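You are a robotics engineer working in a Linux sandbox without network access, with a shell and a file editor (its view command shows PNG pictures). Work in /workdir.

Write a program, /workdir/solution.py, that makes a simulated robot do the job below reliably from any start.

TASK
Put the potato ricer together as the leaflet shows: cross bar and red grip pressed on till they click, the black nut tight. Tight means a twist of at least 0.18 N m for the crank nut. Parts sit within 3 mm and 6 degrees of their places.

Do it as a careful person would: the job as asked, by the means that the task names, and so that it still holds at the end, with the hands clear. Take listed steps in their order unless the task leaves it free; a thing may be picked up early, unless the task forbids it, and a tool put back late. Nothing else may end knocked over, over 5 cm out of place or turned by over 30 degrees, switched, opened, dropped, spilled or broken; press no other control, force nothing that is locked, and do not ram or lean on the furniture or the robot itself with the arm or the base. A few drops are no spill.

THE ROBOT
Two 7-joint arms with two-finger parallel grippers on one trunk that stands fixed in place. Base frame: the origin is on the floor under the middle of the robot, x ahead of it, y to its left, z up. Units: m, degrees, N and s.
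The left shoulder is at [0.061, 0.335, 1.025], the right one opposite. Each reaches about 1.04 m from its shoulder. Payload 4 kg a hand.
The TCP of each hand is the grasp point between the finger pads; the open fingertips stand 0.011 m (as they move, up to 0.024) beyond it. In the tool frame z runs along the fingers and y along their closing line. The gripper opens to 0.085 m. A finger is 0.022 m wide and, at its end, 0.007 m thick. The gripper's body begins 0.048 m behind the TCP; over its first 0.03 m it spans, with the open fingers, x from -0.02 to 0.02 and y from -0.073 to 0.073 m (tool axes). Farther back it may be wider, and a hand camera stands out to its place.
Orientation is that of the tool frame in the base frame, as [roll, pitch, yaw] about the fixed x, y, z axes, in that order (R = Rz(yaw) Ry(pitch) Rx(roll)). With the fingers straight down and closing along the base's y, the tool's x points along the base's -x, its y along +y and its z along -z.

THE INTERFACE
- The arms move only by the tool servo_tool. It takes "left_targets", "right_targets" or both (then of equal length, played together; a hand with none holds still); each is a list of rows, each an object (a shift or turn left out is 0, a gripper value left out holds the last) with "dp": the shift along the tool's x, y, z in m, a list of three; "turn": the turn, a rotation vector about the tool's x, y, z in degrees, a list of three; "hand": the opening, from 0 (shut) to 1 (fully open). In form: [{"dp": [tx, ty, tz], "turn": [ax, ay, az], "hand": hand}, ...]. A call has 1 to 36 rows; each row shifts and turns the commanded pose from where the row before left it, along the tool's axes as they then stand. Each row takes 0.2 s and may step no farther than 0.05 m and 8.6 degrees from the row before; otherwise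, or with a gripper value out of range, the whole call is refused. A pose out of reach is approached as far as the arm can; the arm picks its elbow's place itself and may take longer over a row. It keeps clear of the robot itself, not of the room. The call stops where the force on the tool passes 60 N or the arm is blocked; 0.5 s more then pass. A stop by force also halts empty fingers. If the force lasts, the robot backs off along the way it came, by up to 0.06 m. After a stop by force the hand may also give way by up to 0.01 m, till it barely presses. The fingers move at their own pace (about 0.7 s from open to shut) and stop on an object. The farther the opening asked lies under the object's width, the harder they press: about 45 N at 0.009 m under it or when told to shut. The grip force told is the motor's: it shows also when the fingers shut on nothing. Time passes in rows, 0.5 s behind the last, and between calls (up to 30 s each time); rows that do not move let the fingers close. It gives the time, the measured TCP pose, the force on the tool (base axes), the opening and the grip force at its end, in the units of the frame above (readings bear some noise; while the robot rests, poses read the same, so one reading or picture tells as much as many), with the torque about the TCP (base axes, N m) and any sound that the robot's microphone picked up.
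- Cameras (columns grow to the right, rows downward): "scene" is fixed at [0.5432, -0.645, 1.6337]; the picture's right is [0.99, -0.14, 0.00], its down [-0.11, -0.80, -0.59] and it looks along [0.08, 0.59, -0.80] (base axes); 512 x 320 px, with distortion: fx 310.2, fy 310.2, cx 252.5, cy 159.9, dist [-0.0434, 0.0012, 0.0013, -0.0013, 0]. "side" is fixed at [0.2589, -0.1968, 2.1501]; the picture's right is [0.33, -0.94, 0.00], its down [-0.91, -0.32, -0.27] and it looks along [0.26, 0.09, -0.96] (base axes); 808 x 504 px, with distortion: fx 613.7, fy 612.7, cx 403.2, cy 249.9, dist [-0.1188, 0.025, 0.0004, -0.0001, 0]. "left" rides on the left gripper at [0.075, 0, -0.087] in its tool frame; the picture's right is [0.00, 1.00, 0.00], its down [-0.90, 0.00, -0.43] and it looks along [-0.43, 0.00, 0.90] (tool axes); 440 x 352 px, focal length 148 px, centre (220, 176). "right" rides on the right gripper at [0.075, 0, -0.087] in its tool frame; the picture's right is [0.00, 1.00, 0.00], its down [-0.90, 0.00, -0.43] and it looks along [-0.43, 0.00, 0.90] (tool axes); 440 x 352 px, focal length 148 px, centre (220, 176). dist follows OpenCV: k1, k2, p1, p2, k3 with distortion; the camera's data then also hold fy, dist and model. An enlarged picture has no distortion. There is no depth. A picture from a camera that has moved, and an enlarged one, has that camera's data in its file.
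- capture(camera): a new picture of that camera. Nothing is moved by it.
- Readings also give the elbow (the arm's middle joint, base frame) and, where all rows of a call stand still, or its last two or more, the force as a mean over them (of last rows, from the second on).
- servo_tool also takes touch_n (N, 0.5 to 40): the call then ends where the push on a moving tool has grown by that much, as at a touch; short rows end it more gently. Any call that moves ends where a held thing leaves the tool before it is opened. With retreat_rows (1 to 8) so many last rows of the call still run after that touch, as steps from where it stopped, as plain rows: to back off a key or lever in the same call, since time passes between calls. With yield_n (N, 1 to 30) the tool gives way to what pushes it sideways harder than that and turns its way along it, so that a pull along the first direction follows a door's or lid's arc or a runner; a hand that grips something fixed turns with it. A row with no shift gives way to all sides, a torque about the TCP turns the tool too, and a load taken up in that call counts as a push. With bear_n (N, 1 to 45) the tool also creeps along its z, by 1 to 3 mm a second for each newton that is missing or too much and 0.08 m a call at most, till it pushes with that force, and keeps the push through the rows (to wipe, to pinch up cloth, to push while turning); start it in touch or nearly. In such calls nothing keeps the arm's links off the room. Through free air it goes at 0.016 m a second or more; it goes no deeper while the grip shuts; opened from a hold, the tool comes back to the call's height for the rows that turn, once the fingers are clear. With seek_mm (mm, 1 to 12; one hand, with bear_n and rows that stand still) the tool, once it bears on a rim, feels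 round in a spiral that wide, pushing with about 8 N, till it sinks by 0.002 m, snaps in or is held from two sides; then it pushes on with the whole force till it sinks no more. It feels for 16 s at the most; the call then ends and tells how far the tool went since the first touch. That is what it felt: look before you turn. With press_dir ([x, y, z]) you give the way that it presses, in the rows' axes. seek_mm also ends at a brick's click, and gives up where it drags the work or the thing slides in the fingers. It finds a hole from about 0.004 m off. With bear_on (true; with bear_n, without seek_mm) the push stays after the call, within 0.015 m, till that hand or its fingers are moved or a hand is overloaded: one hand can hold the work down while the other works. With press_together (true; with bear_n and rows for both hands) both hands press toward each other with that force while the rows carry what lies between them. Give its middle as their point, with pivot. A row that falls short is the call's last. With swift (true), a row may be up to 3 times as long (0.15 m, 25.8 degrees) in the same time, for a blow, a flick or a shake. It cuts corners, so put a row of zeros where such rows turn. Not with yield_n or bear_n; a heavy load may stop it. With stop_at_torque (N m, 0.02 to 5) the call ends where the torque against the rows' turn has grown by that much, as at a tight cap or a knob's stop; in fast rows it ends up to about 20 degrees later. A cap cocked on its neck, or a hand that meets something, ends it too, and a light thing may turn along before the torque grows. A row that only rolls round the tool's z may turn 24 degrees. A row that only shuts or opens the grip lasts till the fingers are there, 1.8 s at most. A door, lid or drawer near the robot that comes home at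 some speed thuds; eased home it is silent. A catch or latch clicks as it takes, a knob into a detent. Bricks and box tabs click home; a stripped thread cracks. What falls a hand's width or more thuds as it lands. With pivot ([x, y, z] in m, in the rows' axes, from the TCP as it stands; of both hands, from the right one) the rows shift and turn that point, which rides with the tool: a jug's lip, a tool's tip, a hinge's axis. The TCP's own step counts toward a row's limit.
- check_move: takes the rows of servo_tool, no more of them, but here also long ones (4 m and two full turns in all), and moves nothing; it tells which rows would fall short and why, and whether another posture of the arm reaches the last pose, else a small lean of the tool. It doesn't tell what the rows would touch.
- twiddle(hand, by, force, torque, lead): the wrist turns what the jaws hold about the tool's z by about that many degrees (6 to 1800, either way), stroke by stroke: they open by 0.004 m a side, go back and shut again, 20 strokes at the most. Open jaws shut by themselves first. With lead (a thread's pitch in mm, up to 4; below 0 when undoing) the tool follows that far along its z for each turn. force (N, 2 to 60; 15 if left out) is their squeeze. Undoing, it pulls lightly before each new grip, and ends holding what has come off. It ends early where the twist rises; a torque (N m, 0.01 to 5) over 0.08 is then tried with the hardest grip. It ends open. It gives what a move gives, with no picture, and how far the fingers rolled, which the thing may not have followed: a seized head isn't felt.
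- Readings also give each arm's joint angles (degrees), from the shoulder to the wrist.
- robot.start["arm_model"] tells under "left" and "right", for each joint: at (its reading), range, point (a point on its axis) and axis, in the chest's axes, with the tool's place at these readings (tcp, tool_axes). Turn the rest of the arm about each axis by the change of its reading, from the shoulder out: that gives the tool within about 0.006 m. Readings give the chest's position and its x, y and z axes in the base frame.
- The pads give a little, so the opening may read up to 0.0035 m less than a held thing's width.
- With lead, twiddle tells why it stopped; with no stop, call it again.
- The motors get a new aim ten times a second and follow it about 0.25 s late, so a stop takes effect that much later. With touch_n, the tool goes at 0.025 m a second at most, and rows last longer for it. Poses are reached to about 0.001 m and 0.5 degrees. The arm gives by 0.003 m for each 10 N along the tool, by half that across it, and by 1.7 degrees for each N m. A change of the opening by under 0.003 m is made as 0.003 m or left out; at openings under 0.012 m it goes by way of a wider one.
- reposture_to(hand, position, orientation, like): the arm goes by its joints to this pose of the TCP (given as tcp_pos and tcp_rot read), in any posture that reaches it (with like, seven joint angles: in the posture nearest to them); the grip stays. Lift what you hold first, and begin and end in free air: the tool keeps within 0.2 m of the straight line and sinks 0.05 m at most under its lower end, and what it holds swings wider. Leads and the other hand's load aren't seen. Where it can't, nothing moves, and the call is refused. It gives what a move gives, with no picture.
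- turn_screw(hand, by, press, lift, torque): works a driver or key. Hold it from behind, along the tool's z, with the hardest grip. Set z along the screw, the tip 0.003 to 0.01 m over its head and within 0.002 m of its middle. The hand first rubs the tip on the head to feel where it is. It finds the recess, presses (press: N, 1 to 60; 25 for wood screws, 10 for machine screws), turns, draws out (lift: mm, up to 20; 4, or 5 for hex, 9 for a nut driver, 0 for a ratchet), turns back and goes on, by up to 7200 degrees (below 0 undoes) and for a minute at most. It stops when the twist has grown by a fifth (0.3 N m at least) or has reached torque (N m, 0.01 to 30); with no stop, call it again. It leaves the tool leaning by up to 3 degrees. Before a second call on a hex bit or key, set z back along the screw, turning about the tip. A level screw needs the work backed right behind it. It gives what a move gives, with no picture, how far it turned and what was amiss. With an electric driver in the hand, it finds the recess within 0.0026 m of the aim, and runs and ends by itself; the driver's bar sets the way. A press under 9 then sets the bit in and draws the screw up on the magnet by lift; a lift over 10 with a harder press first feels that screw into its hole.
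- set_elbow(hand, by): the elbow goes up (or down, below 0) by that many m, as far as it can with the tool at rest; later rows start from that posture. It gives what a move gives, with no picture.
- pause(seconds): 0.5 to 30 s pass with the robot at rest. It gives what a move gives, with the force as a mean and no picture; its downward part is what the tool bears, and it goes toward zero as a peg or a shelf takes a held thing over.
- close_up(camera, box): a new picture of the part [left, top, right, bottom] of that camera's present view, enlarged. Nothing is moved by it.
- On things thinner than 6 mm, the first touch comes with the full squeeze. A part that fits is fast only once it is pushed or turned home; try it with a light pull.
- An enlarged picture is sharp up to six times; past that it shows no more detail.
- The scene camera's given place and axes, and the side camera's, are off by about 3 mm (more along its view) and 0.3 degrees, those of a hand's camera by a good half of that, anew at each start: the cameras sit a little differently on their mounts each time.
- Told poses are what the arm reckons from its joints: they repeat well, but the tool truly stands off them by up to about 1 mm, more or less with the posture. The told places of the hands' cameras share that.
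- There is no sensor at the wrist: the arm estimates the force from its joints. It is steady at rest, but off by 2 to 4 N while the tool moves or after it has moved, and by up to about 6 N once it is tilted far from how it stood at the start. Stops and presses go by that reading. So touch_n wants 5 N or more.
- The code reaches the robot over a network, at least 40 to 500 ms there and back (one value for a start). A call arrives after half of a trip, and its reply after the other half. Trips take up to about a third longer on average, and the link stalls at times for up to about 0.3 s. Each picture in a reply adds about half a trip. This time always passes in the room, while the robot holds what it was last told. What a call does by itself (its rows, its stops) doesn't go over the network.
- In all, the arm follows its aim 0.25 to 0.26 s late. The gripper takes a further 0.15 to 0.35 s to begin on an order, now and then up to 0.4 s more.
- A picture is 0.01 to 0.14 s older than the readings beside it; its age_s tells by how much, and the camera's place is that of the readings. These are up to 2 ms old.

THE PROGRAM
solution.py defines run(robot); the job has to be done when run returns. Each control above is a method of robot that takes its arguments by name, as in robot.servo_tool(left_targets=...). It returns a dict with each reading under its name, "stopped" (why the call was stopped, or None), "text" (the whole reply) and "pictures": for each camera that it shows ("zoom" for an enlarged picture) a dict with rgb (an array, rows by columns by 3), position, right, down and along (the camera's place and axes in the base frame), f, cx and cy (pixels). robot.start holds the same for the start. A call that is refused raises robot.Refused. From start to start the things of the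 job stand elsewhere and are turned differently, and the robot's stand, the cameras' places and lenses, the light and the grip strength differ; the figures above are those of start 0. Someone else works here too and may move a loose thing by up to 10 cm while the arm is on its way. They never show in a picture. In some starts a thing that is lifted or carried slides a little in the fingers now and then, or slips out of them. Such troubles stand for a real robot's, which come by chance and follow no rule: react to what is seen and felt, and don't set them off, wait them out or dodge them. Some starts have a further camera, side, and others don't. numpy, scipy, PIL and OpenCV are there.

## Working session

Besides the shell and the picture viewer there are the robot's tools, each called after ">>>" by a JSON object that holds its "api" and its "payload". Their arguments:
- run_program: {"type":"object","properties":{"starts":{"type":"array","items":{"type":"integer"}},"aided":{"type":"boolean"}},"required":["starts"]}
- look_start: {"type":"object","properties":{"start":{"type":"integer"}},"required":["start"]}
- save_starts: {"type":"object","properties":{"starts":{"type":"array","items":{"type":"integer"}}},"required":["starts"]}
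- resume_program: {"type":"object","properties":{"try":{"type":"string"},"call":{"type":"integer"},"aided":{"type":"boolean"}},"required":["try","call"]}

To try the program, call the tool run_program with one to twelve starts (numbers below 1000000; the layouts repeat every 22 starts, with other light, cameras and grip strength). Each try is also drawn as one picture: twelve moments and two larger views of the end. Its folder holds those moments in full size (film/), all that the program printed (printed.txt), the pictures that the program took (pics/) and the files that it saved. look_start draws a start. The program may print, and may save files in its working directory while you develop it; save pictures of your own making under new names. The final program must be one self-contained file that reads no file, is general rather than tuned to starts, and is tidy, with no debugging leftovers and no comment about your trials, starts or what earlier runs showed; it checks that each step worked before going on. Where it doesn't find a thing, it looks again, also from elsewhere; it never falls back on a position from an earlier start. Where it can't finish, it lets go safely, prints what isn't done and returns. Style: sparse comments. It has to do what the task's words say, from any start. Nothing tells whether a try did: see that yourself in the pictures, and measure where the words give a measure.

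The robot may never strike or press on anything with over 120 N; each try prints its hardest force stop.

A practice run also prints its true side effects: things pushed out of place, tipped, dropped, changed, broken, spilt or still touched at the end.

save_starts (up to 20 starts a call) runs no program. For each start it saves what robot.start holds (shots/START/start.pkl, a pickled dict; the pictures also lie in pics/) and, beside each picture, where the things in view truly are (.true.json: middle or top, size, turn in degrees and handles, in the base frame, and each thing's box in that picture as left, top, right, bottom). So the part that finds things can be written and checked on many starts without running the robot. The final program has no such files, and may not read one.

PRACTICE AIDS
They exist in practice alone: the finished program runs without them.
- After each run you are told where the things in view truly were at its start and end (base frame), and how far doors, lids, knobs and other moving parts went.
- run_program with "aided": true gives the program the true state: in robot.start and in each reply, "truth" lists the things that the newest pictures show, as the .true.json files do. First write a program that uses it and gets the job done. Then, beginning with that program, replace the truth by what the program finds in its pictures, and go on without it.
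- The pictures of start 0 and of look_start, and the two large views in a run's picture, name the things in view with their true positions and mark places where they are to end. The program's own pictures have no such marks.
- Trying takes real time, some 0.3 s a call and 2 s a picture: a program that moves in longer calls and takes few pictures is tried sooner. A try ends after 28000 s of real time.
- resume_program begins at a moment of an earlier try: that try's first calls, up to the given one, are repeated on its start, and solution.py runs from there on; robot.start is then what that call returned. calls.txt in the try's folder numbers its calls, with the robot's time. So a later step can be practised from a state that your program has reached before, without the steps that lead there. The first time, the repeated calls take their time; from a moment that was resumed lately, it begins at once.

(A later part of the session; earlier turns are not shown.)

```bash
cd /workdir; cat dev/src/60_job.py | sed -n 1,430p
```

```text
# ---------------------------------------------------------------- the job

LOOKOUTS = ((0.72, 0.36), (0.55, 0.10), (0.58, 0.56), (0.74, 0.14))
FEET = (30, 150, 270)
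TIGHT = 0.26
RUN_DOWN = 2000
DRAW_UP = 180
PRESS = 0.008


class Job:
    def __init__(self, robot):
        self.rig = Rig(robot)
        self.hands = self.rig.hands
        self.places, self.fitted, self.leaflet, self.table_room = {}, [], None, None
        self.barred, self.doubted, self.shown, self.last_hold = [], [], None, None
        self.clicks_before = self.wound = self.free_until = 0

    # ------------------------------------------------------------ looking

    def things(self, *without):
        held = [hand.held[0] for hand in self.hands if hand.held]
        found = [(MODELS[name], T) for name, T in self.places.items() if name not in (*without, *held)]
        return found + ([self.leaflet] if self.leaflet else [])

    def rests(self, name):
        return RESTS[name] + AFTER_A_FALL.get(name, []) * (name in self.rig.fallen)

    def beside(self, hand):
        other = self.rig.other(hand)
        return [(hand_model(5 * round(other.gap * 200)), other.tool)] + other.blockers(other.tool)[1:]

    def wide_views(self, hand):
        width, height = hand.lens.size
        return [hand.picture([x * width, 0.057 * height, (x + 0.568) * width, 0.625 * height]) for x in (0.216, 0.216 * (1 + hand.side))]

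    def begin(self):
        for hand in self.hands:
            if not hand.can([hand.home]):
                hand.aim[3] += 360 * hand.side
            if hand.gap < 0.084:
                hand.jaws(FULL_GAP)
        waiting = self.hands
        for forward in (0.19, 0.12, 0.23):
            self.rig.move_both([shifted(hand.home, (forward, 0, 0)) for hand in self.hands])
            waiting = [hand for hand in waiting if not hand.calibrate()]
            if not waiting:
                break
        self.rig.move_both([hand.home for hand in self.hands])
        for hand in self.hands:
            hand.restore_posture()

    def park(self, hand, *needed):
        """Takes a hand to its rest, or aside if the other one needs to get to poses near that."""
        goal = hand.aside if any(hand.side * T[1, 3] > 0.14 for T in needed) else hand.home
        if hand.miss(goal)[0] > 0.01 or hand.miss(goal)[1] > 5:
            self.travel(hand, goal)
            if goal is hand.home and not hand.held:
                hand.restore_posture()

    def innermost_first(self):
        return sorted(self.hands, key=lambda hand: hand.side * hand.tool[1, 3])

    def survey(self, wanted):
        """Finds the bowl and the loose parts, from more and more places until the wanted one has shown."""
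        views = []
        for hand in self.innermost_first():
            self.park(hand)
        for hand in self.hands:
            views += self.wide_views(hand)
        for lookout, hand in [(None, None), *itertools.product(LOOKOUTS, self.hands)]:
            if hand:
                self.travel(hand, pose((lookout[0], lookout[1] * hand.side, 1.08), tool_axes(0, 22)))
                views += self.wide_views(hand)
            seen = wanted in self.interpret(views) and (wanted == 'bowl' or self.confirm(wanted))
            if hand:
                self.park(hand)
            if seen:
                return
        raise Trouble(f'the {NAMES[wanted]} is nowhere to be seen')

    def confirm(self, name):
        """Checks a find in an enlarged picture of the camera that sees it best."""
        points = apply(self.places[name], MODELS[name].skin[::20])

        def merit(hand):
            eye = apply(hand.tool, hand.mount)
            return (1.2 - hand.hidden(hand.tool, points, self.things(name)).mean()) / norm(points[0] - eye)

        fit = self.identify(max(self.hands, key=merit), name)
        if fit:
            self.places[name] = fit.T
        return bool(fit)

    def interpret(self, views):
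        survey = Survey(views)
        bowl = survey.bowl()
        if bowl is None:
            return []
        known = self.places.get('bowl', bowl)
        self.bowl_is_at(at_axis(bowl, known) if norm(bowl[:3, 3] - known[:3, 3]) < 0.005 else bowl)
        found = ['bowl', *self.fitted]
        for name in found:
            survey.strike(MODELS[name], self.places[name])
        self.leaflet, self.table_room = survey.leaflet() or self.leaflet, survey.inside
        if self.leaflet:
            survey.strike(*self.leaflet)
        for name in RESTS:
            if name not in found and all(not hand.held or hand.held[0] != name for hand in self.hands):
                T = survey.part(name, self.rests(name), [p for n, p in self.doubted if n == name])
                self.places.pop(name, None)
                if T is not None:
                    self.places[name] = T
                    survey.strike(MODELS[name], T)
                    found.append(name)
        return found

    def bowl_is_at(self, T):
        for name in self.fitted:
            self.places[name] = T @ inverse(self.places['bowl']) @ self.places[name]
        self.places['bowl'] = T

    def vantage(self, hand, tool, model, T, others, also=None):
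        """A pose level with tool from which the camera sees a thing well and nearly from above, and also some points."""
        obstacles, middle = self.obstacles(hand), apply(T, model.middle)
        ahead, over, options = unit(yaw_of(tool)), at(middle - apply(tool, hand.mount), 0), []
        shifts = [over + x * ahead + y * np.cross(UP, ahead) for x in (-0.05, -0.025, 0, 0.025, 0.05) for y in (0, -0.035, 0.035)]
        for shift in shifts + [0 * over, 0.5 * over]:
            there = shifted(tool, shift)
            eye = apply(there, hand.mount)
            points = apply(T, model.outline(T, eye, 0.02 if model.radius > 0.04 else 0.008)[0])
            hidden = hand.hidden(there, points, others).mean() + (0 if also is None else 0.3 * hand.hidden(there, also, []).mean())
            slant = norm((eye - middle)[:2]) / (eye - middle)[2]
            options.append((6 * hidden + 3 * slant ** 2 + 3 * norm(shift) + 0.3 * float(hand.strain(there)), there))
        for cost, there in sorted(options, key=lambda o: o[0]):
            if cost < np.inf and self.room(hand, obstacles, there) > 0.008:
                return there
        return tool

    def fit_loose(self, views, name, T, reach, turn):
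        turns = [(UP, turn)] if PARTS[name].period or name == 'nut' or lies(T) else []
        model = LYING[name] if name in LYING and lies(T) else MODELS[name]
        return Fit(views, model, T, level(reach), turns, self.things(name))

    def identify(self, hand, name):
        """The fit of a loose part near its known place, however it lies; None if it isn't there."""
        model, T = MODELS[name], self.places[name]
        middle = apply(T, model.middle)
        view = hand.look(middle, model.radius + 0.025)
        survey = Survey([view])
        for thing in self.things(name):
            survey.strike(*thing)
        guesses = [T] + [found[0][1] for found in survey.candidates(name, self.rests(name)) if found]
        guesses += [turned(G, apply(G, model.middle), UP, 180) for G in guesses if name == 'crank' or lies(G)]
        fits = [self.fit_loose([view], name, G, 0.008, 15) for G in guesses if name != 'spring' or G[:3, 2] @ T[:3, 2] > -0.1]
        wrong = self.wrong_way_up(hand, name, fits)
        rates = [fit.score + 0.5 * survey.match(name, fit.T)[0] - 0.03 * (fit is not fits[0]) - (fit in wrong) for fit in fits]
        fit = fits[int(np.argmax(rates))]
        if max(rates) > 0.47 and fit.score > 0.2:
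            return fit
        self.doubted.append((name, middle))
        return None

    def wrong_way_up(self, hand, name, fits):
        """The fits that turn up another side than the one that shows; the outline doesn't tell that."""
        over, standing = [fit for fit in fits if upside_down(fit.T)], [fit for fit in fits if not lies(fit.T)]
        if name == 'nut':
            return [fit for fit in over if not shows_hole(fit.views[0], fit.T)]
        if not (name in TOPS and over and standing):
            return []
        T = max(standing, key=lambda fit: fit.score).T
        top = Fit([hand.look(apply(T, TOPS[name].middle), 0.025)], TOPS[name], T, level(0.002), others=self.things(name))
        return over if top.score > 0.26 else standing

    def inspect(self, hand, name, focus):
        """The pose of a loose part from close by, most exact around the focus."""
        model, T, fit = MODELS[name], self.places[name], self.identify(hand, name)
        if not fit:
            raise Trouble(f'the {NAMES[name]} is not where it was')
        same = model.radius > 0.04 and apart(fit.T, T)[1] < 20
        focus = apply(fit.T @ inverse(T), focus) if same else apply(fit.T, model.middle)
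        return self.fit_loose(fit.views + [hand.look(focus, 0.03)], name, fit.T, 0.002, 3).T

    def track_bowl(self, hand):
        """Looks at the bowl and tells how far it has moved."""
        T = self.places['bowl']
        view = hand.look(apply(T, (0, 0, 0.1)), 0.11)
        others = [(MODELS[name], self.places[name]) for name in self.fitted] + self.beside(hand)
        handle_shows = view.shows(apply(T, HANDLE_LINE), others).mean() > 0.4
        fit = Fit([view], MODELS['bowl'], T, level(0.012), [(UP, 5)] * bool(handle_shows), others, pivot=T[:3, 3])
        found = fit.T
        if fit.score < 0.3:
            found = Survey([hand.picture([0, 0, *hand.lens.size])]).bowl()
            if found is None:
                raise Trouble('the bowl is not where it was')
        self.bowl_is_at(found)
        return norm(found[:3, 3] - T[:3, 3]), view

    def target(self, name):
        """The model and the name of what a part goes onto."""
        under = {'disc': 'bowl', 'paddle': 'disc', 'grip': 'crank'}.get(name, 'paddle')
        return {'bowl': RIM_MODEL, 'paddle': SHAFT_MODEL}.get(under, MODELS[under]), under

    def sight(self, hand, name, tool):
        """Takes the hand to where it sees the place of a part, and measures that place."""
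        model, under = self.target(name)
        for _ in range(3):
            others = [(MODELS[n], self.places[n]) for n in self.fitted if n != under]
            before = self.places['bowl']
            seen = PIN_MODEL if name == 'grip' else model
            self.travel(hand, self.vantage(hand, tool, seen, self.places[under], others))
            moved, view = self.track_bowl(hand)
            if moved < 0.015:
                break
            tool = shifted(tool, self.places['bowl'][:3, 3] - before[:3, 3])
        others = [(MODELS[n], self.places[n]) for n in self.fitted if n != under]
        if name == 'crank':
            self.places[under] = Fit([view], MODELS[under], self.places[under], level(0.002), [(UP, 90)], others).T
        if name == 'grip':
            self.find_crank(hand, view)
            T = self.places[under]
            fit = Fit([hand.look(apply(T, (CRANK_RADIUS, 0, 0.02)), 0.02), view], model, T, level(0.003), [(UP, 3)], others)
        elif name == 'paddle':
            T = at_axis(self.places[under], self.places['bowl'])
            fit = Fit([hand.look(apply(T, (0, 0, 0.015)), 0.02), view], model, T, level(0.004))
        elif name != 'disc':
            fit = self.shaft_from(hand, others)
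        else:
            return
        if fit.score < 0.12:
            raise Trouble(f'the {NAMES[under]} is not in its place')
        self.places[under] = fit.T

    def shaft_from(self, hand, others):
        """The fit of the shaft's tip, which is told from its shadow by the topmost part around it."""
        top, T = self.fitted[-1], at_axis(self.places['paddle'], self.places['bowl'])
        view = hand.look(apply(T, (0, 0, 0.1)), 0.02)
        start = at_axis(self.places[top], T)
        around = Fit([view], MODELS[top], start, level(0.005), [(UP, 3)] * bool(PARTS[top].period), pivot=start[:3, 3])
        return Fit([view], SHAFT_MODEL, at_axis(T, around.T), level(0.0015), [(UP, 3)], others)

    def crank_from(self, view):
        """The pose of the crank, which may have turned any way, and a score. Its tip tells it from the cross bar."""
        hub, others = self.places['crank'][:3, 3], [(MODELS['nut'], self.places['nut'])]
        tip, offset = (MODELS['grip'], pose((CRANK_RADIUS, 0, 0.004))) if 'grip' in self.fitted else (PIN_MODEL, np.eye(4))
        found = []
        for yaw in range(0, 360, 30):
            end = Fit([view], tip, upright(hub, yaw) @ offset, [(unit(yaw), 0.003), (UP, 0.003)], [(UP, 16)], others, hub, 0)
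            whole = Fit([view], MODELS['crank'], upright(hub, yaw_of(end.T)), level(0.002), [(UP, 2)], others, hub)
            found.append((end.score * min(1, end.seen / 0.6) * (whole.score + 0.1), end, whole))
        _, end, whole = max(found, key=lambda f: f[0])
        return whole.T, end.score

    def find_crank(self, hand, view):
        T, score = self.crank_from(view)
        if score < 0.3:
            self.travel(hand, self.vantage(hand, hand.aimed(), RIM_MODEL, self.places['bowl'], []))
            T, score = max((T, score), self.crank_from(self.track_bowl(hand)[1]), key=lambda found: found[1])
        if score < 0.22:
            raise Trouble('the end of the crank is not to be seen')
        self.crank_is_at(T)

    def held_pose(self, hand, G):
        """Where the held part shows in the tool frame, searched from G; how much better that fits; whether it shows at all."""
        model, sag, T = MODELS[hand.held[0]], PARTS[hand.held[0]].sag, hand.tool @ G
        pads = apply(hand.tool, (0, 0, 0.015))
        view = hand.look((apply(T, model.middle) + pads) / 2, min(model.radius + 0.008, 0.06))
        in_bowl = norm((pads - self.places['bowl'][:3, 3])[:2]) < 0.08
        view.blockers[-1:] = self.things(*['bowl'] * bool(in_bowl))
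        x, y, z = hand.tool[:3, :3].T
        still = Fit([view], model, T, [(x, 0.0003), (y, 0.0003), (z, 0.0003)], [(y, 0.3)], pivot=pads)
        ahead, starts = np.cross(y, UP), [T]
        if sag:
            starts.append(Fit([view], model, shifted(T, -sag / 2 * UP), [(UP, 0.7 * sag), (ahead, 0.003)], [(UP, 8)], pivot=pads, stiffness=0).T)
        fits = [Fit([view], model, S, [(ahead, 0.003), (y, 0.0008), (UP, 0.008)], [(y, 12)], pivot=pads, stiffness=0.05) for S in starts]
        fit = max(fits, key=lambda f: f.score + 0.06 * (f is fits[0]))
        if fit.score > 0.2 and fit.seen > 0.25:
            return inverse(hand.tool) @ fit.T, fit.score - still.score, True
        return G, 0, fit.score > 0.13 or fit.seen < 0.25

    # ------------------------------------------------------------ moving

    def obstacles(self, hand):
        return Obstacles(self.things() + self.beside(hand))

    def room(self, hand, obstacles, tool, gap=0.0):
        room = obstacles.room(tool, max(gap, hand.gap))
        if hand.held:
            name, T = hand.held[0], tool @ hand.held[1]
            slid = (obstacles.part_room(name, shifted(T, -sag * UP)) for sag in np.arange(0, PARTS[name].sag + 0.001, 0.02))
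            room = min(room, *slid, apply(T, MODELS[name].corners)[:, 2].min() - TABLE)
        return room

    def travel(self, hand, goal, gap=None, within=0.002):
        """Goes to a pose by the lowest route that is clear, and above all loose parts if it is long."""
        obstacles, here = self.obstacles(hand), hand.aimed()
        ends = [self.room(hand, obstacles, T, gap or 0) for T in (here, goal)]
        tops = [apply(T, MODELS[n].corners)[:, 2].max() for n, T in self.places.items()
                if n not in ('bowl', *self.fitted) and not (hand.held and hand.held[0] == n)]
        hang = (here[2, 3] - apply(here @ hand.held[1], MODELS[hand.held[0]].corners)[:, 2].min()) if hand.held else 0
        far = norm((goal - here)[:2, 3]) > 0.13
        lowest = max(tops + [TABLE]) + max(hang, 0.028) + 0.012 if far else 0
        routes, detours = [[goal]] if min(here[2, 3], goal[2, 3]) >= lowest else [], []
        for height in np.arange(max(lowest, min(here[2, 3], goal[2, 3])), 1.2, 0.025):
            up, over = (hand.pulled_in(shifted(T, UP * max(height - T[2, 3], 0))) for T in (here, goal))
            a, b = hand.coordinates(up), hand.coordinates(over)
            routes.append([up, hand.pulled_in(pose((a + b)[:3] / 2, tool_axes(*(a + b)[3:] / 2))), over, goal])
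            detours.append([up, *[hand.pulled_in(pose(c[:3], tool_axes(c[3]))) for c in (a, (a + b) / 2, b)], over, goal])
        best = (np.inf, None)
        for cost, route in [(0.05 * k + extra, r) for extra, kind in ((0, routes), (20, detours)) for k, r in enumerate(kind)]:
            for point in hand.course(route, 0.015, 8)[1:]:
                T = pose(point[:3], tool_axes(*point[3:]))
                room = self.room(hand, obstacles, T, gap or 0)
                wish = min(0.02, *(spare - 0.002 + 0.15 * norm((T - end)[:2, 3]) for spare, end in zip(ends, (here, goal))))
                blocked = room < min(wish, 0.003) - 0.001 or norm(T[:3, 3] - WRIST * T[:3, 2] - hand.shoulder) > REACH + 0.008
                cost += np.inf if blocked else (max(wish - room, 0) / 0.008) ** 2
                if cost >= best[0]:
                    break
            else:
                best = (cost, route)
        if best[1] is None:
            raise Trouble(f'the {hand.name} hand has no free way')
        hand.move(*best[1], gap=gap, within=within)

    def let_go(self, hand, name, T):
        """Opens the fingers and lifts them clear of the part that now stands at T."""
        hand.held, self.places[name] = None, T
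        hand.jaws(hand.gap + 0.013)
        self.withdraw(hand, name)

    def withdraw(self, hand, name):
        tops = [apply(self.places[n], MODELS[n].corners)[:, 2].max() for n in (self.fitted if name in self.fitted else [name])]
        here, obstacles = hand.aimed(), self.obstacles(hand)
        height = max(max(tops) + 0.04 - here[2, 3], 0.01)
        ways = [UP * height, here[:3, 2] * height / here[2, 2]]
        way = max(ways, key=lambda w: min(obstacles.room_along(shifted(here, w / 3), hand.gap, w * 2 / 3), 0.004)
                  - float(hand.strain(shifted(here, w)) == np.inf))
        hand.move(shifted(here, way), within=0.005)

    # ------------------------------------------------------------ the steps

    def seat(self, name, yaw):
        """The pose of a part on the assembly, with a yaw as near to the given one as it may have."""
        under = self.places[self.target(name)[1]]
        if name in ('bar', 'crank'):
            yaw += wrap(yaw_of(self.places['bowl' if name == 'bar' else 'paddle']) - yaw, 180)
        return upright(at(apply(under, (CRANK_RADIUS * (name == 'grip'), 0, 0)), PARTS[name].seat), yaw)

    def seats(self, name):
        if name == 'paddle':
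            handy = bearing(self.places['bowl'][:3, 3] - self.hands[0].shoulder)
            return [(self.seat(name, handy + a), (wrap(a, 180) / 40) ** 2) for a in HEADINGS]
        if name in ('bar', 'crank'):
            first = yaw_of(self.seat(name, 0))
            return [(self.seat(name, first + a), 0) for a in (0, 180)]
        return [(self.seat(name, a), 0) for a in HEADINGS]

    def planner(self, name):
        return Planner(self.hands, name, self.things(name), self.seats(name), self.barred)

    def reach_for(self, name):
        """Plans a move, and looks at the part from close by until the plan suits what it sees."""
        for _ in range(12):
            T = self.places[name]
            move, final = self.planner(name).plan(T, self.table_room)
            hand, tool, gap = move.hand, move.grasp.tool, move.grasp.width + SPREAD
            above, end = shifted(tool, move.approach), move.goal @ inverse(T) @ tool
            self.park(self.rig.other(hand), hand.tool, tool, end)
            if not hand.can([above, tool, above, shifted(end, UP * (PARTS[name].entry + 0.01 - PARTS[name].seat if final else 0.03)), end]):
                if hand.flipped():
                    self.park(hand)
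                else:
                    self.barred.append((hand, tool))
                continue
            hand.gap, was = gap, hand.gap
            lookout = self.vantage(hand, above, MODELS[name], T, self.things(name))
            hand.gap = was
            self.travel(hand, lookout, gap)
            seen = self.places[name] = self.inspect(hand, name, tool[:3, 3])
            tool = seen @ inverse(T) @ tool
            distance, angle = apart(seen, T)
            if (distance < 0.015 and angle < 20 and hand.strain(tool) < np.inf
                    and Obstacles(self.things(name)).room_along(tool, gap, move.approach) > 0.002):
                return move._replace(grasp=move.grasp._replace(tool=tool)), final
        raise Trouble(f'no hand can get at the {NAMES[name]}')

    def grasp(self, hand, name, grasp, approach):
        (tool, width, _), T = grasp, self.places[name]
        self.barred.append((hand, tool))
        self.travel(hand, shifted(tool, approach), None if abs(hand.gap - width - SPREAD) < 0.003 else width + SPREAD, 0.001)
        blocked = hand.feel(-approach, 10) and hand.miss(tool)[0] > 0.004
        if not blocked:
            hand.move(tool, within=0.001)
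            hand.jaws(0)
        if not blocked and min(width, PARTS[name].width) - 0.003 < hand.gap < width + 0.004:
            G = inverse(hand.tool) @ T
            G[1, 3] = (inverse(tool) @ T)[1, 3]
            hand.held = (name, G)
            self.shown, _, shows = self.held_pose(hand, G)
            if shows or self.rig.other(hand).held:
                self.barred.pop()
                return
        hand.held = None
        hand.jaws(width + SPREAD)
        hand.move(shifted(tool, approach))
        raise Trouble(f"the fingers {'touched something above' if blocked else 'missed'} the {NAMES[name]}")

    def take(self, name, move):
        hand = move.hand
        self.grasp(hand, name, move.grasp, move.approach)
        if norm(move.slide):
            hand.move(shifted(hand.aimed(), 0.002 * UP))
            if hand.feel(move.slide, 9):
                raise Trouble(f'the {NAMES[name]} is caught')
        hand.move(shifted(hand.aimed(), 0.025 * UP), within=0.005)

    def hand_over(self, giver, goal):
        """Turns a part over: the other hand takes it from the opposite side and sets it down."""
        name, taker = giver.held[0], self.rig.other(giver)
        self.travel(giver, goal @ inverse(giver.held[1]))
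        self.follow_slide(giver)
        T = giver.tool @ giver.held[1]
        tool = min(receptions(name, T), key=lambda tool: taker.strain(tool) + 9 * (not taker.can([tool])))
        self.places[name], lying = T, self.places[name]
        try:
            self.grasp(taker, name, Grasp(tool, PARTS[name].width, False), -0.06 * tool[:3, 2])
        finally:
            self.places[name] = resting(name, STANDING) if taker.held else lying
        giver.held = None
```

```bash
cd /workdir; cat dev/src/60_job.py | sed -n 431,830p
```

```text
        giver.jaws(giver.gap + SPREAD)
        giver.move(shifted(giver.aimed(), -0.06 * giver.tool[:3, 2]), within=0.005)
        self.park(giver, taker.tool)
        self.put_down(taker)

    def follow_slide(self, hand):
        """Takes account of how the held part has slid in the fingers."""
        for _ in range(3):
            (name, G), (shown, gain, _) = hand.held, self.held_pose(hand, self.shown)
            if gain < 0.06:
                return
            hand.held, self.shown = (name, shown @ inverse(self.shown) @ G), shown

    def set_down(self, hand, goal):
        name = hand.held[0]
        self.travel(hand, shifted(goal @ inverse(hand.held[1]), 0.02 * UP))
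        self.follow_slide(hand)
        hand.move(shifted(goal @ inverse(hand.held[1]), 0.008 * UP))
        hand.feel(-0.018 * UP, 6)
        self.let_go(hand, name, goal)

    def put_down(self, hand):
        """Sets the held part on a free spot, as it lay or upright."""
        (name, G), obstacles = hand.held, self.obstacles(hand)
        T = hand.tool @ G
        spots = self.planner(name).spots(self.table_room, T[:3, 3])
        goals = [upright(spot, yaw) @ resting(name, R) for spot in spots for yaw in HEADINGS for R in (self.places[name][:3, :3], STANDING)]

        def cost(goal):
            tool = goal @ inverse(G)
            cramped = crowding(obstacles.room_along(tool, hand.gap + 0.013, 0.03 * UP))
            return hand.strain(tool) + 20 * (tool[2, 2] > -0.3) + 3 * min(cramped, 9) + apart(goal, T)[1] / 20 + 5 * apart(goal, T)[0]

        self.set_down(hand, min(goals, key=cost))

    @staticmethod
    def over_seat(hand):
        return (hand.tool @ hand.held[1])[2, 3] - PARTS[hand.held[0]].seat

    def probe(self, hand, tool):
        """Lifts a caught part a little and lowers it at places around, so that it is neither dragged nor tipped."""
        name = hand.held[0]
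        for angle in (0, 180, 60, 240, 120, 300):
            height = self.over_seat(hand)
            if height < PARTS[name].slack:
                return
            aside = shifted(tool, (height + 0.003) * UP + CLICKING[name] * unit(angle))
            hand.move(shifted(hand.aimed(), 0.003 * UP), aside, within=0.0005)
            hand.feel(-(height + 0.010) * UP)

    def seek(self, hand, free):
        """Lets a caught part feel its way down."""
        slack = PARTS[hand.held[0]].slack
        for _ in range(4):
            before = self.over_seat(hand)
            if before < slack:
                return
            hand.seek()
            hand.ease(free)
            if self.over_seat(hand) > slack:
                hand.feel(-(self.over_seat(hand) + 0.005) * UP, 9)
            if self.over_seat(hand) > before - 0.0015:
                return

    def insert(self, hand, goal):
        """Brings the held part down to its seat; gives its pose there and the force reading in free air."""
        (name, G), part = hand.held, PARTS[hand.held[0]]
        rise = part.entry - part.seat
        lift = max(rise + 0.012, 0.858 - part.seat)
        for attempt in range(3):
            self.sight(hand, name, hand.pulled_in(shifted(goal @ inverse(hand.held[1]), (lift + part.sag) * UP)))
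            goal = self.seat(name, yaw_of(goal))
            self.follow_slide(hand)
            if apart(hand.held[1], G)[1] > 12:
                raise Trouble(f'the {NAMES[name]} has tipped in the fingers')
            tool = goal @ inverse(hand.held[1])
            hand.move(shifted(tool, lift * UP), shifted(tool, (rise + 0.004) * UP), within=0.0005)
            free = hand.force
            hand.feel(-(rise + 0.011) * UP)
            if name in CLICKING:
                self.probe(hand, tool)
            if name not in CLICKING or name == 'bar' and attempt:
                self.seek(hand, free)
            if self.over_seat(hand) < part.slack:
                self.follow_slide(hand)
            if -0.005 < self.over_seat(hand) < part.slack:
                drag = at((hand.tool - tool)[:3, 3], 0)
                self.bowl_is_at(shifted(self.places['bowl'], drag))
                return shifted(goal, drag), free
            hand.move(shifted(hand.aimed(), (lift - self.over_seat(hand)) * UP), within=0.004)
        raise Trouble(f'the {NAMES[name]} does not go on')

    def fit_on(self, hand, goal):
        name, self.clicks_before, self.last_hold = hand.held[0], self.rig.clicks, (hand, hand.held[1])
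        T, free = self.insert(hand, goal)
        hand.bear(18 if name in CLICKING else 8)
        hand.ease(free)
        self.fitted.append(name)
        self.let_go(hand, name, T)

    def fit_anew(self, name):
        """Takes the topmost part off again, which lets the shaft stand up straight, and puts it back."""
        (hand, G), part = self.last_hold, PARTS[name]
        self.park(self.rig.other(hand))
        self.sight(hand, name, hand.pulled_in(shifted(self.places[name] @ inverse(G), 0.06 * UP)))
        T = self.places[name] = self.seat(name, yaw_of(self.places[name]))
        self.grasp(hand, name, Grasp(T @ inverse(G), part.width, True), 0.05 * UP)
        self.fitted.remove(name)
        hand.move(shifted(hand.aimed(), (part.entry - part.seat + 0.012) * UP), within=0.004)
        self.fit_on(hand, T)

    def clicked(self):
        return self.rig.clicks > self.clicks_before

    def press_home(self, name):
        """Presses on the top of the bar's hub or of the grip with the fingertips until it clicks."""
        gap, height = 0.015 if name == 'bar' else 0.0, MODELS[name].corners[:, 2].max()

        def on_top(heading, tilt):
            return pinch(self.places[name][:3, 3], self.places[name][2, 3] + height, heading, tilt, gap, corner=0.009)

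        _, hand, heading, tilt = min(((h.strain(shifted(on_top(a, t), 0.03 * UP)) + (t / 12) ** 2 + sum(h.miss(on_top(a, t)) * np.array([10, 0.02])), h, a, t)
                                      for h in self.hands for a in HEADINGS for t in TILTS), key=lambda o: o[0])
        self.park(self.rig.other(hand))
        if hand.miss(on_top(heading, tilt))[0] > 0.1:
            self.sight(hand, name, shifted(on_top(heading, tilt), 0.045 * UP))
            self.places[name] = self.seat(name, yaw_of(self.places[name]))
        tool = on_top(heading, tilt)
        self.travel(hand, shifted(tool, 0.033 * UP), gap)
        hand.move(shifted(tool, 0.006 * UP), within=0.0007)
        free = hand.force
        hand.feel(-0.018 * UP)
        there = hand.tool[2, 3] > tool[2, 3] - 0.008
        for force in (22, 32, 40, 45):
            if there and not self.clicked():
                hand.bear(force, 6)
        with contextlib.suppress(Trouble):  # lifting off may be reported as the loss of a held thing
            if there and not self.clicked():
                hand.feel(-0.003 * hand.giving(), 9)
            hand.ease(free)
            hand.move(shifted(tool, 0.02 * UP), within=0.004)
        hand.move(shifted(tool, 0.033 * UP), within=0.004)
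        if not there and name == 'grip':
            self.fitted.remove(name)
        if not self.clicked():
            raise Trouble(f"the {NAMES[name]} {'does not click' if there else 'is not in its place'}")

    def advance(self, name):
        """Takes a loose part onto the assembly, or to a pose from which that is easier."""
        move, final = self.reach_for(name)
        self.take(name, move)
        if final:
            self.fit_on(move.hand, move.goal)
        elif move.goal[2, 3] > PASSING - 0.05:
            self.hand_over(move.hand, move.goal)
        else:
            self.set_down(move.hand, move.goal)

    def put_on(self, name):
        if name == 'bar' and name in self.fitted and not self.clicked():
            self.fit_anew(name)
        for _ in range(5):
            if name not in self.fitted:
                self.advance(name)
        if name not in self.fitted:
            raise Trouble(f'the {NAMES[name]} cannot be brought into a handy pose')
        if name in CLICKING and not self.clicked():
            self.press_home(name)

    # ------------------------------------------------------------ the nut

    def on_nut(self, heading, tilt):
        return pinch(self.places['nut'][:3, 3], TIGHT_NUT + 0.0025, heading, tilt, PARTS['nut'].width)

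    def post(self, direction):
        """The pose in which shut fingers stand in the way of the crank's pin."""
        return pinch(self.places['nut'][:3, 3] + 0.066 * unit(direction), PARTS['crank'].seat + 0.0105, direction + 180, 62, 0, corner=0.009)

    def sweep(self, hand, obstacles):
        """The tilt and the range of headings in which a hand turns the nut best, with a merit."""
        best = (-np.inf, 0, 0, 0)
        facing = bearing(self.places['nut'][:3, 3] - hand.shoulder)
        for tilt in (0, 7, 14, 21, 28, 35):
            run = []
            for heading in facing + np.arange(-130, 131, 10):
                tool = self.on_nut(heading, tilt)
                fine = hand.strain(shifted(tool, 0.01 * UP)) < 3 and obstacles.room(tool, 0.045) > 0.012
                run = run + [heading] if fine else []
                if run:
                    best = max(best, (min(run[-1] - run[0], 200) - tilt, tilt, run[0], run[-1]))
        return best

    def around_nut(self, *extra):
        axis = self.places['nut'][:2, 3]
        return Obstacles(self.things('crank') + list(extra), lambda p: (norm(p[:, :2] - axis) > 0.05) & (p[:, 2] > 0.85))

    def turning_pair(self, hands):
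        """The hand that turns the nut, and the direction in which the other one stops the crank."""
        options, around = [], Obstacles(self.things('crank'))
        for hand in hands:
            other = self.rig.other(hand)
            for offset in (-15, 0, 15, 30, 45, 60):
                direction = bearing(other.shoulder - self.places['nut'][:3, 3]) - offset * other.side
                tool, ahead = self.post(direction), (yaw_of(self.places['crank']) - direction) % 360
                if 25 < ahead < 335 and other.strain(tool) < 3 and around.room(tool, 0) > 0.008:
                    merit = self.sweep(hand, self.around_nut((hand_model(0), tool)))[0]
                    options.append((merit - 0.3 * abs(offset - 25) - 2 * max(70 - ahead, 0), hand, direction))
        merit, hand, direction = max(options, key=lambda o: o[0], default=(-np.inf, None, None))
        if merit == -np.inf:
            raise Trouble('the hands cannot both get at the crank')
        return hand, direction

    def over_nut(self, hand):
        """Measures the nut and the crank with a hand's own camera."""
        _, tilt, low, high = self.sweep(hand, self.around_nut(*self.beside(hand)))
        tool = hand.pulled_in(shifted(self.on_nut((low + high) / 2, tilt), 0.045 * UP))
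        end = apply(self.places['crank'], ring(12, 20, x=72) / 1000)
        hand.jaws(0.045)
        self.travel(hand, self.vantage(hand, tool, MODELS['nut'], self.places['nut'], [], end))
        _, view = self.track_bowl(hand)
        T = self.places['nut']
        fit = Fit([hand.look(apply(T, (0, 0, 0.015)), 0.025)], MODELS['nut'], T, level(0.004), [(UP, 15)], stiffness=0.005)
        if fit.score < 0.2:
            raise Trouble('the nut is not on its stud')
        self.places['nut'] = fit.T
        self.crank_is_at(upright(at(fit.T[:3, 3], PARTS['crank'].seat), yaw_of(self.places['crank'])))
        self.find_crank(hand, view)

    def crank_is_at(self, T):
        if 'grip' in self.fitted:
            self.places['grip'] = T @ inverse(self.places['crank']) @ self.places['grip']
        self.places['crank'] = T

    def down_to_nut(self, hand, heading, tilt):
        self.travel(hand, hand.pulled_in(shifted(self.on_nut(heading, tilt), 0.035 * UP)), 0.045)
        hand.move(shifted(self.on_nut(heading, tilt), 0.022 * UP), within=0.001)
        if hand.feel(-0.022 * UP, 10) and hand.miss(self.on_nut(heading, tilt))[0] > 0.004:
            raise Trouble('the fingers touched something above the nut')

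    def swing(self, hand, heading, tilt, pace=8.0, press=0.0):
        """Turns the hand about the nut by at most pace degrees a row, aiming lower than the nut by press."""
        count = int(np.ceil(abs(heading - hand.aim[3]) / pace))
        poses = [self.on_nut(h, tilt) for h in np.linspace(hand.aim[3], heading, count + 1)]
        poses = [shifted(T, press * (T[:3, 2] - UP) / 2) for T in poses]
        hand.follow(poses, turn=pace + 0.5, **({'swift': True} if pace > 8 else {}))

    def swing_limit(self, hand, heading, tilt):
        """How far toward a heading the arm can turn about the nut in its present posture."""
        ends = np.linspace(heading, hand.aim[3], 2 + int(abs(heading - hand.aim[3]) / 12))
        return next((end for end in ends if hand.can([self.on_nut(h, tilt) for h in np.linspace(hand.aim[3], end, 5)])), hand.aim[3])

    def grasp_nut(self, hand):
        hand.jaws(0)
        if not 0.024 < hand.gap < 0.033:
            hand.jaws(0.045)
            raise Trouble('the fingers missed the nut')

    def tighten(self):
        """One hand turns the nut while the other stops the crank; the push on that hand measures the twist."""
        hand, _ = self.turning_pair(self.hands)
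        stop = self.rig.other(hand)
        self.park(stop)
        self.over_nut(hand)
        _, direction = self.turning_pair([hand])
        post, back = self.post(direction), 0.05 * unit(direction) + 0.03 * UP
        _, tilt, low, high = self.sweep(hand, self.around_nut((hand_model(0), post)))
        self.down_to_nut(hand, (low + high) / 2, tilt)
        self.travel(stop, shifted(post, back), 0)
        stop.move(post, within=0.001)
        low, high = (self.swing_limit(hand, end, tilt) for end in (low, high))
        self.wound = self.free_until = self.wound - (yaw_of(self.places['crank']) - direction - 10) % 360
        self.crank_is_at(upright(self.places['crank'][:3, 3], direction + 10))
        if high - low < 30:
            raise Trouble(f'the {hand.name} hand has no room to turn the nut')
        limit, twists = max(self.wound, RUN_DOWN) + 900, [0]
        while (min(twists) < TIGHT or self.wound < self.free_until + DRAW_UP) and self.wound < limit:
            twists = self.stroke(hand, stop, tilt, low, high, unit(direction - 80), twists[-1])
        stop.move(shifted(post, back))
        self.withdraw(hand, 'nut')
        self.places['nut'][2, 3] = TIGHT_NUT
        self.park(stop)
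        if np.median(twists) < 0.2:
            raise Trouble('the nut does not get tight')

    def stroke(self, hand, stop, tilt, low, high, tangent, twist):
        """Turns the nut through the sweep, or until the twist is high, and gives the twists on the way.

        While the nut runs free, the hand presses on it: that brakes the paddle, so the crank gets clamped
        square on its drive. The nut may drag as it seats, so only a stroke that is hard from its start shows it tight.
        """
        self.swing(hand, high, tilt, 23)
        hand.move(self.on_nut(high, tilt), within=0.001)
        free, twists, press = stop.force, [], PRESS * (twist < 0.2)
        self.grasp_nut(hand)
        while hand.aim[3] > low + 5 and max(twists, default=0) < TIGHT + 0.07:
            step = min(max(RUN_DOWN - self.wound, 30) if twist < 0.12 else 20, hand.aim[3] - low)
            self.swing(hand, hand.aim[3] - step, tilt, 8 if step <= 30 else 16 if tilt else 23, press)
            self.wound, twist = self.wound + step, (stop.force - free) @ tangent * CRANK_RADIUS
            twists.append(twist)
            if twist < 0.12 and self.wound - step < max(self.free_until + 1, RUN_DOWN):
                self.free_until = self.wound
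        if press:
            self.swing(hand, hand.aim[3], tilt)
        hand.jaws(0.042)
        return twists

    def turn_crank(self, yaws, within):
        """Turns the crank by its tight nut to the nearest of the yaws."""
        hand = max(self.hands, key=lambda h: self.sweep(h, self.around_nut())[0] - 100 * norm((h.tool - self.places['nut'])[:3, 3]))
        self.park(self.rig.other(hand))
        for _ in range(6):
            self.over_nut(hand)
            angle = min((wrap(yaw - yaw_of(self.places['crank'])) for yaw in yaws), key=abs)
            if abs(angle) < within:
                return
            _, tilt, low, high = self.sweep(hand, self.around_nut(*self.beside(hand)))
            angle = np.clip(angle, low - high, high - low)
            self.down_to_nut(hand, (low + high - angle) / 2, tilt)
            angle = self.swing_limit(hand, hand.aim[3] + angle, tilt) - hand.aim[3]
            self.grasp_nut(hand)
            self.swing(hand, hand.aim[3] + angle, tilt)
            hand.jaws(0.042)
            self.crank_is_at(turned(self.places['crank'], self.places['crank'][:3, 3], UP, angle))
            self.withdraw(hand, 'nut')
        raise Trouble('the crank does not turn to its place')

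    def crank_over_foot(self):
        """Pressing on the crank's pin tips the bowl unless the pin is above a foot."""
        yaws = [yaw_of(self.places['bowl']) + foot for foot in FEET]
        self.turn_crank([yaw for yaw in yaws if abs(wrap(yaw - 180)) < 125], 12)

    # ------------------------------------------------------------ the whole

    def make_safe(self):
        """Puts down what is held and takes the hands out of the way."""
        for hand in self.innermost_first():
            hand.sync()
            if hand.held:
                self.follow_slide(hand)
                self.put_down(hand)
            elif hand.gap < 0.035 and hand.miss(hand.home)[0] > 0.01:
                hand.jaws(hand.gap + 0.013)
            self.park(hand)

    @staticmethod
    def lower_and_leave(hand):
        if hand.held:
            hand.feel((TABLE - hand.tool[2, 3]) * UP, 6)
            hand.held = None
        hand.jaws(hand.gap + 0.013)
        hand.move(hand.pulled_in(shifted(hand.aimed(), max(1.0 - hand.tool[2, 3], 0.01) * UP)), within=0.01)

    def steps(self):
        steps = []
        for name in PARTS:
            steps.append((f"{'press' if name in CLICKING else 'put'} on the {NAMES[name]}", name, functools.partial(self.put_on, name)))
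            if name == 'nut':
                steps += [('tighten the nut', None, self.tighten), ('turn the crank over a foot', None, self.crank_over_foot)]
        return steps + [('turn the crank away from the handle', 'bowl', lambda: self.turn_crank([yaw_of(self.places['bowl'])], 2))]

    def attempt(self, name, action):
        self.barred, trouble = [], None
        for attempt in range(10):
            try:
                if trouble:
                    print(f'Trying again: {trouble}.')
                    self.make_safe()
                if trouble or name or any(hand.flipped() for hand in self.hands):
                    self.survey('bowl' if name in (None, *self.fitted) else name)
                return action()
            except SETBACKS as error:
                trouble = error
        raise trouble

    def run(self):
        steps = self.steps()
        try:
            self.begin()
            while steps:
                self.attempt(*steps[0][1:])
                steps.pop(0)
            print('The potato ricer is put together.')
        except SETBACKS as trouble:
            print(f"Gave up, since {trouble}. Not done: {', '.join(step[0] for step in steps)}.")
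        try:
            self.make_safe()
        except SETBACKS as trouble:
            print(f'The hands are not back at rest: {trouble}.')
            for hand in self.hands:
                with contextlib.suppress(Trouble):
                    self.lower_and_leave(hand)


def run(robot):
    Job(robot).run()
```

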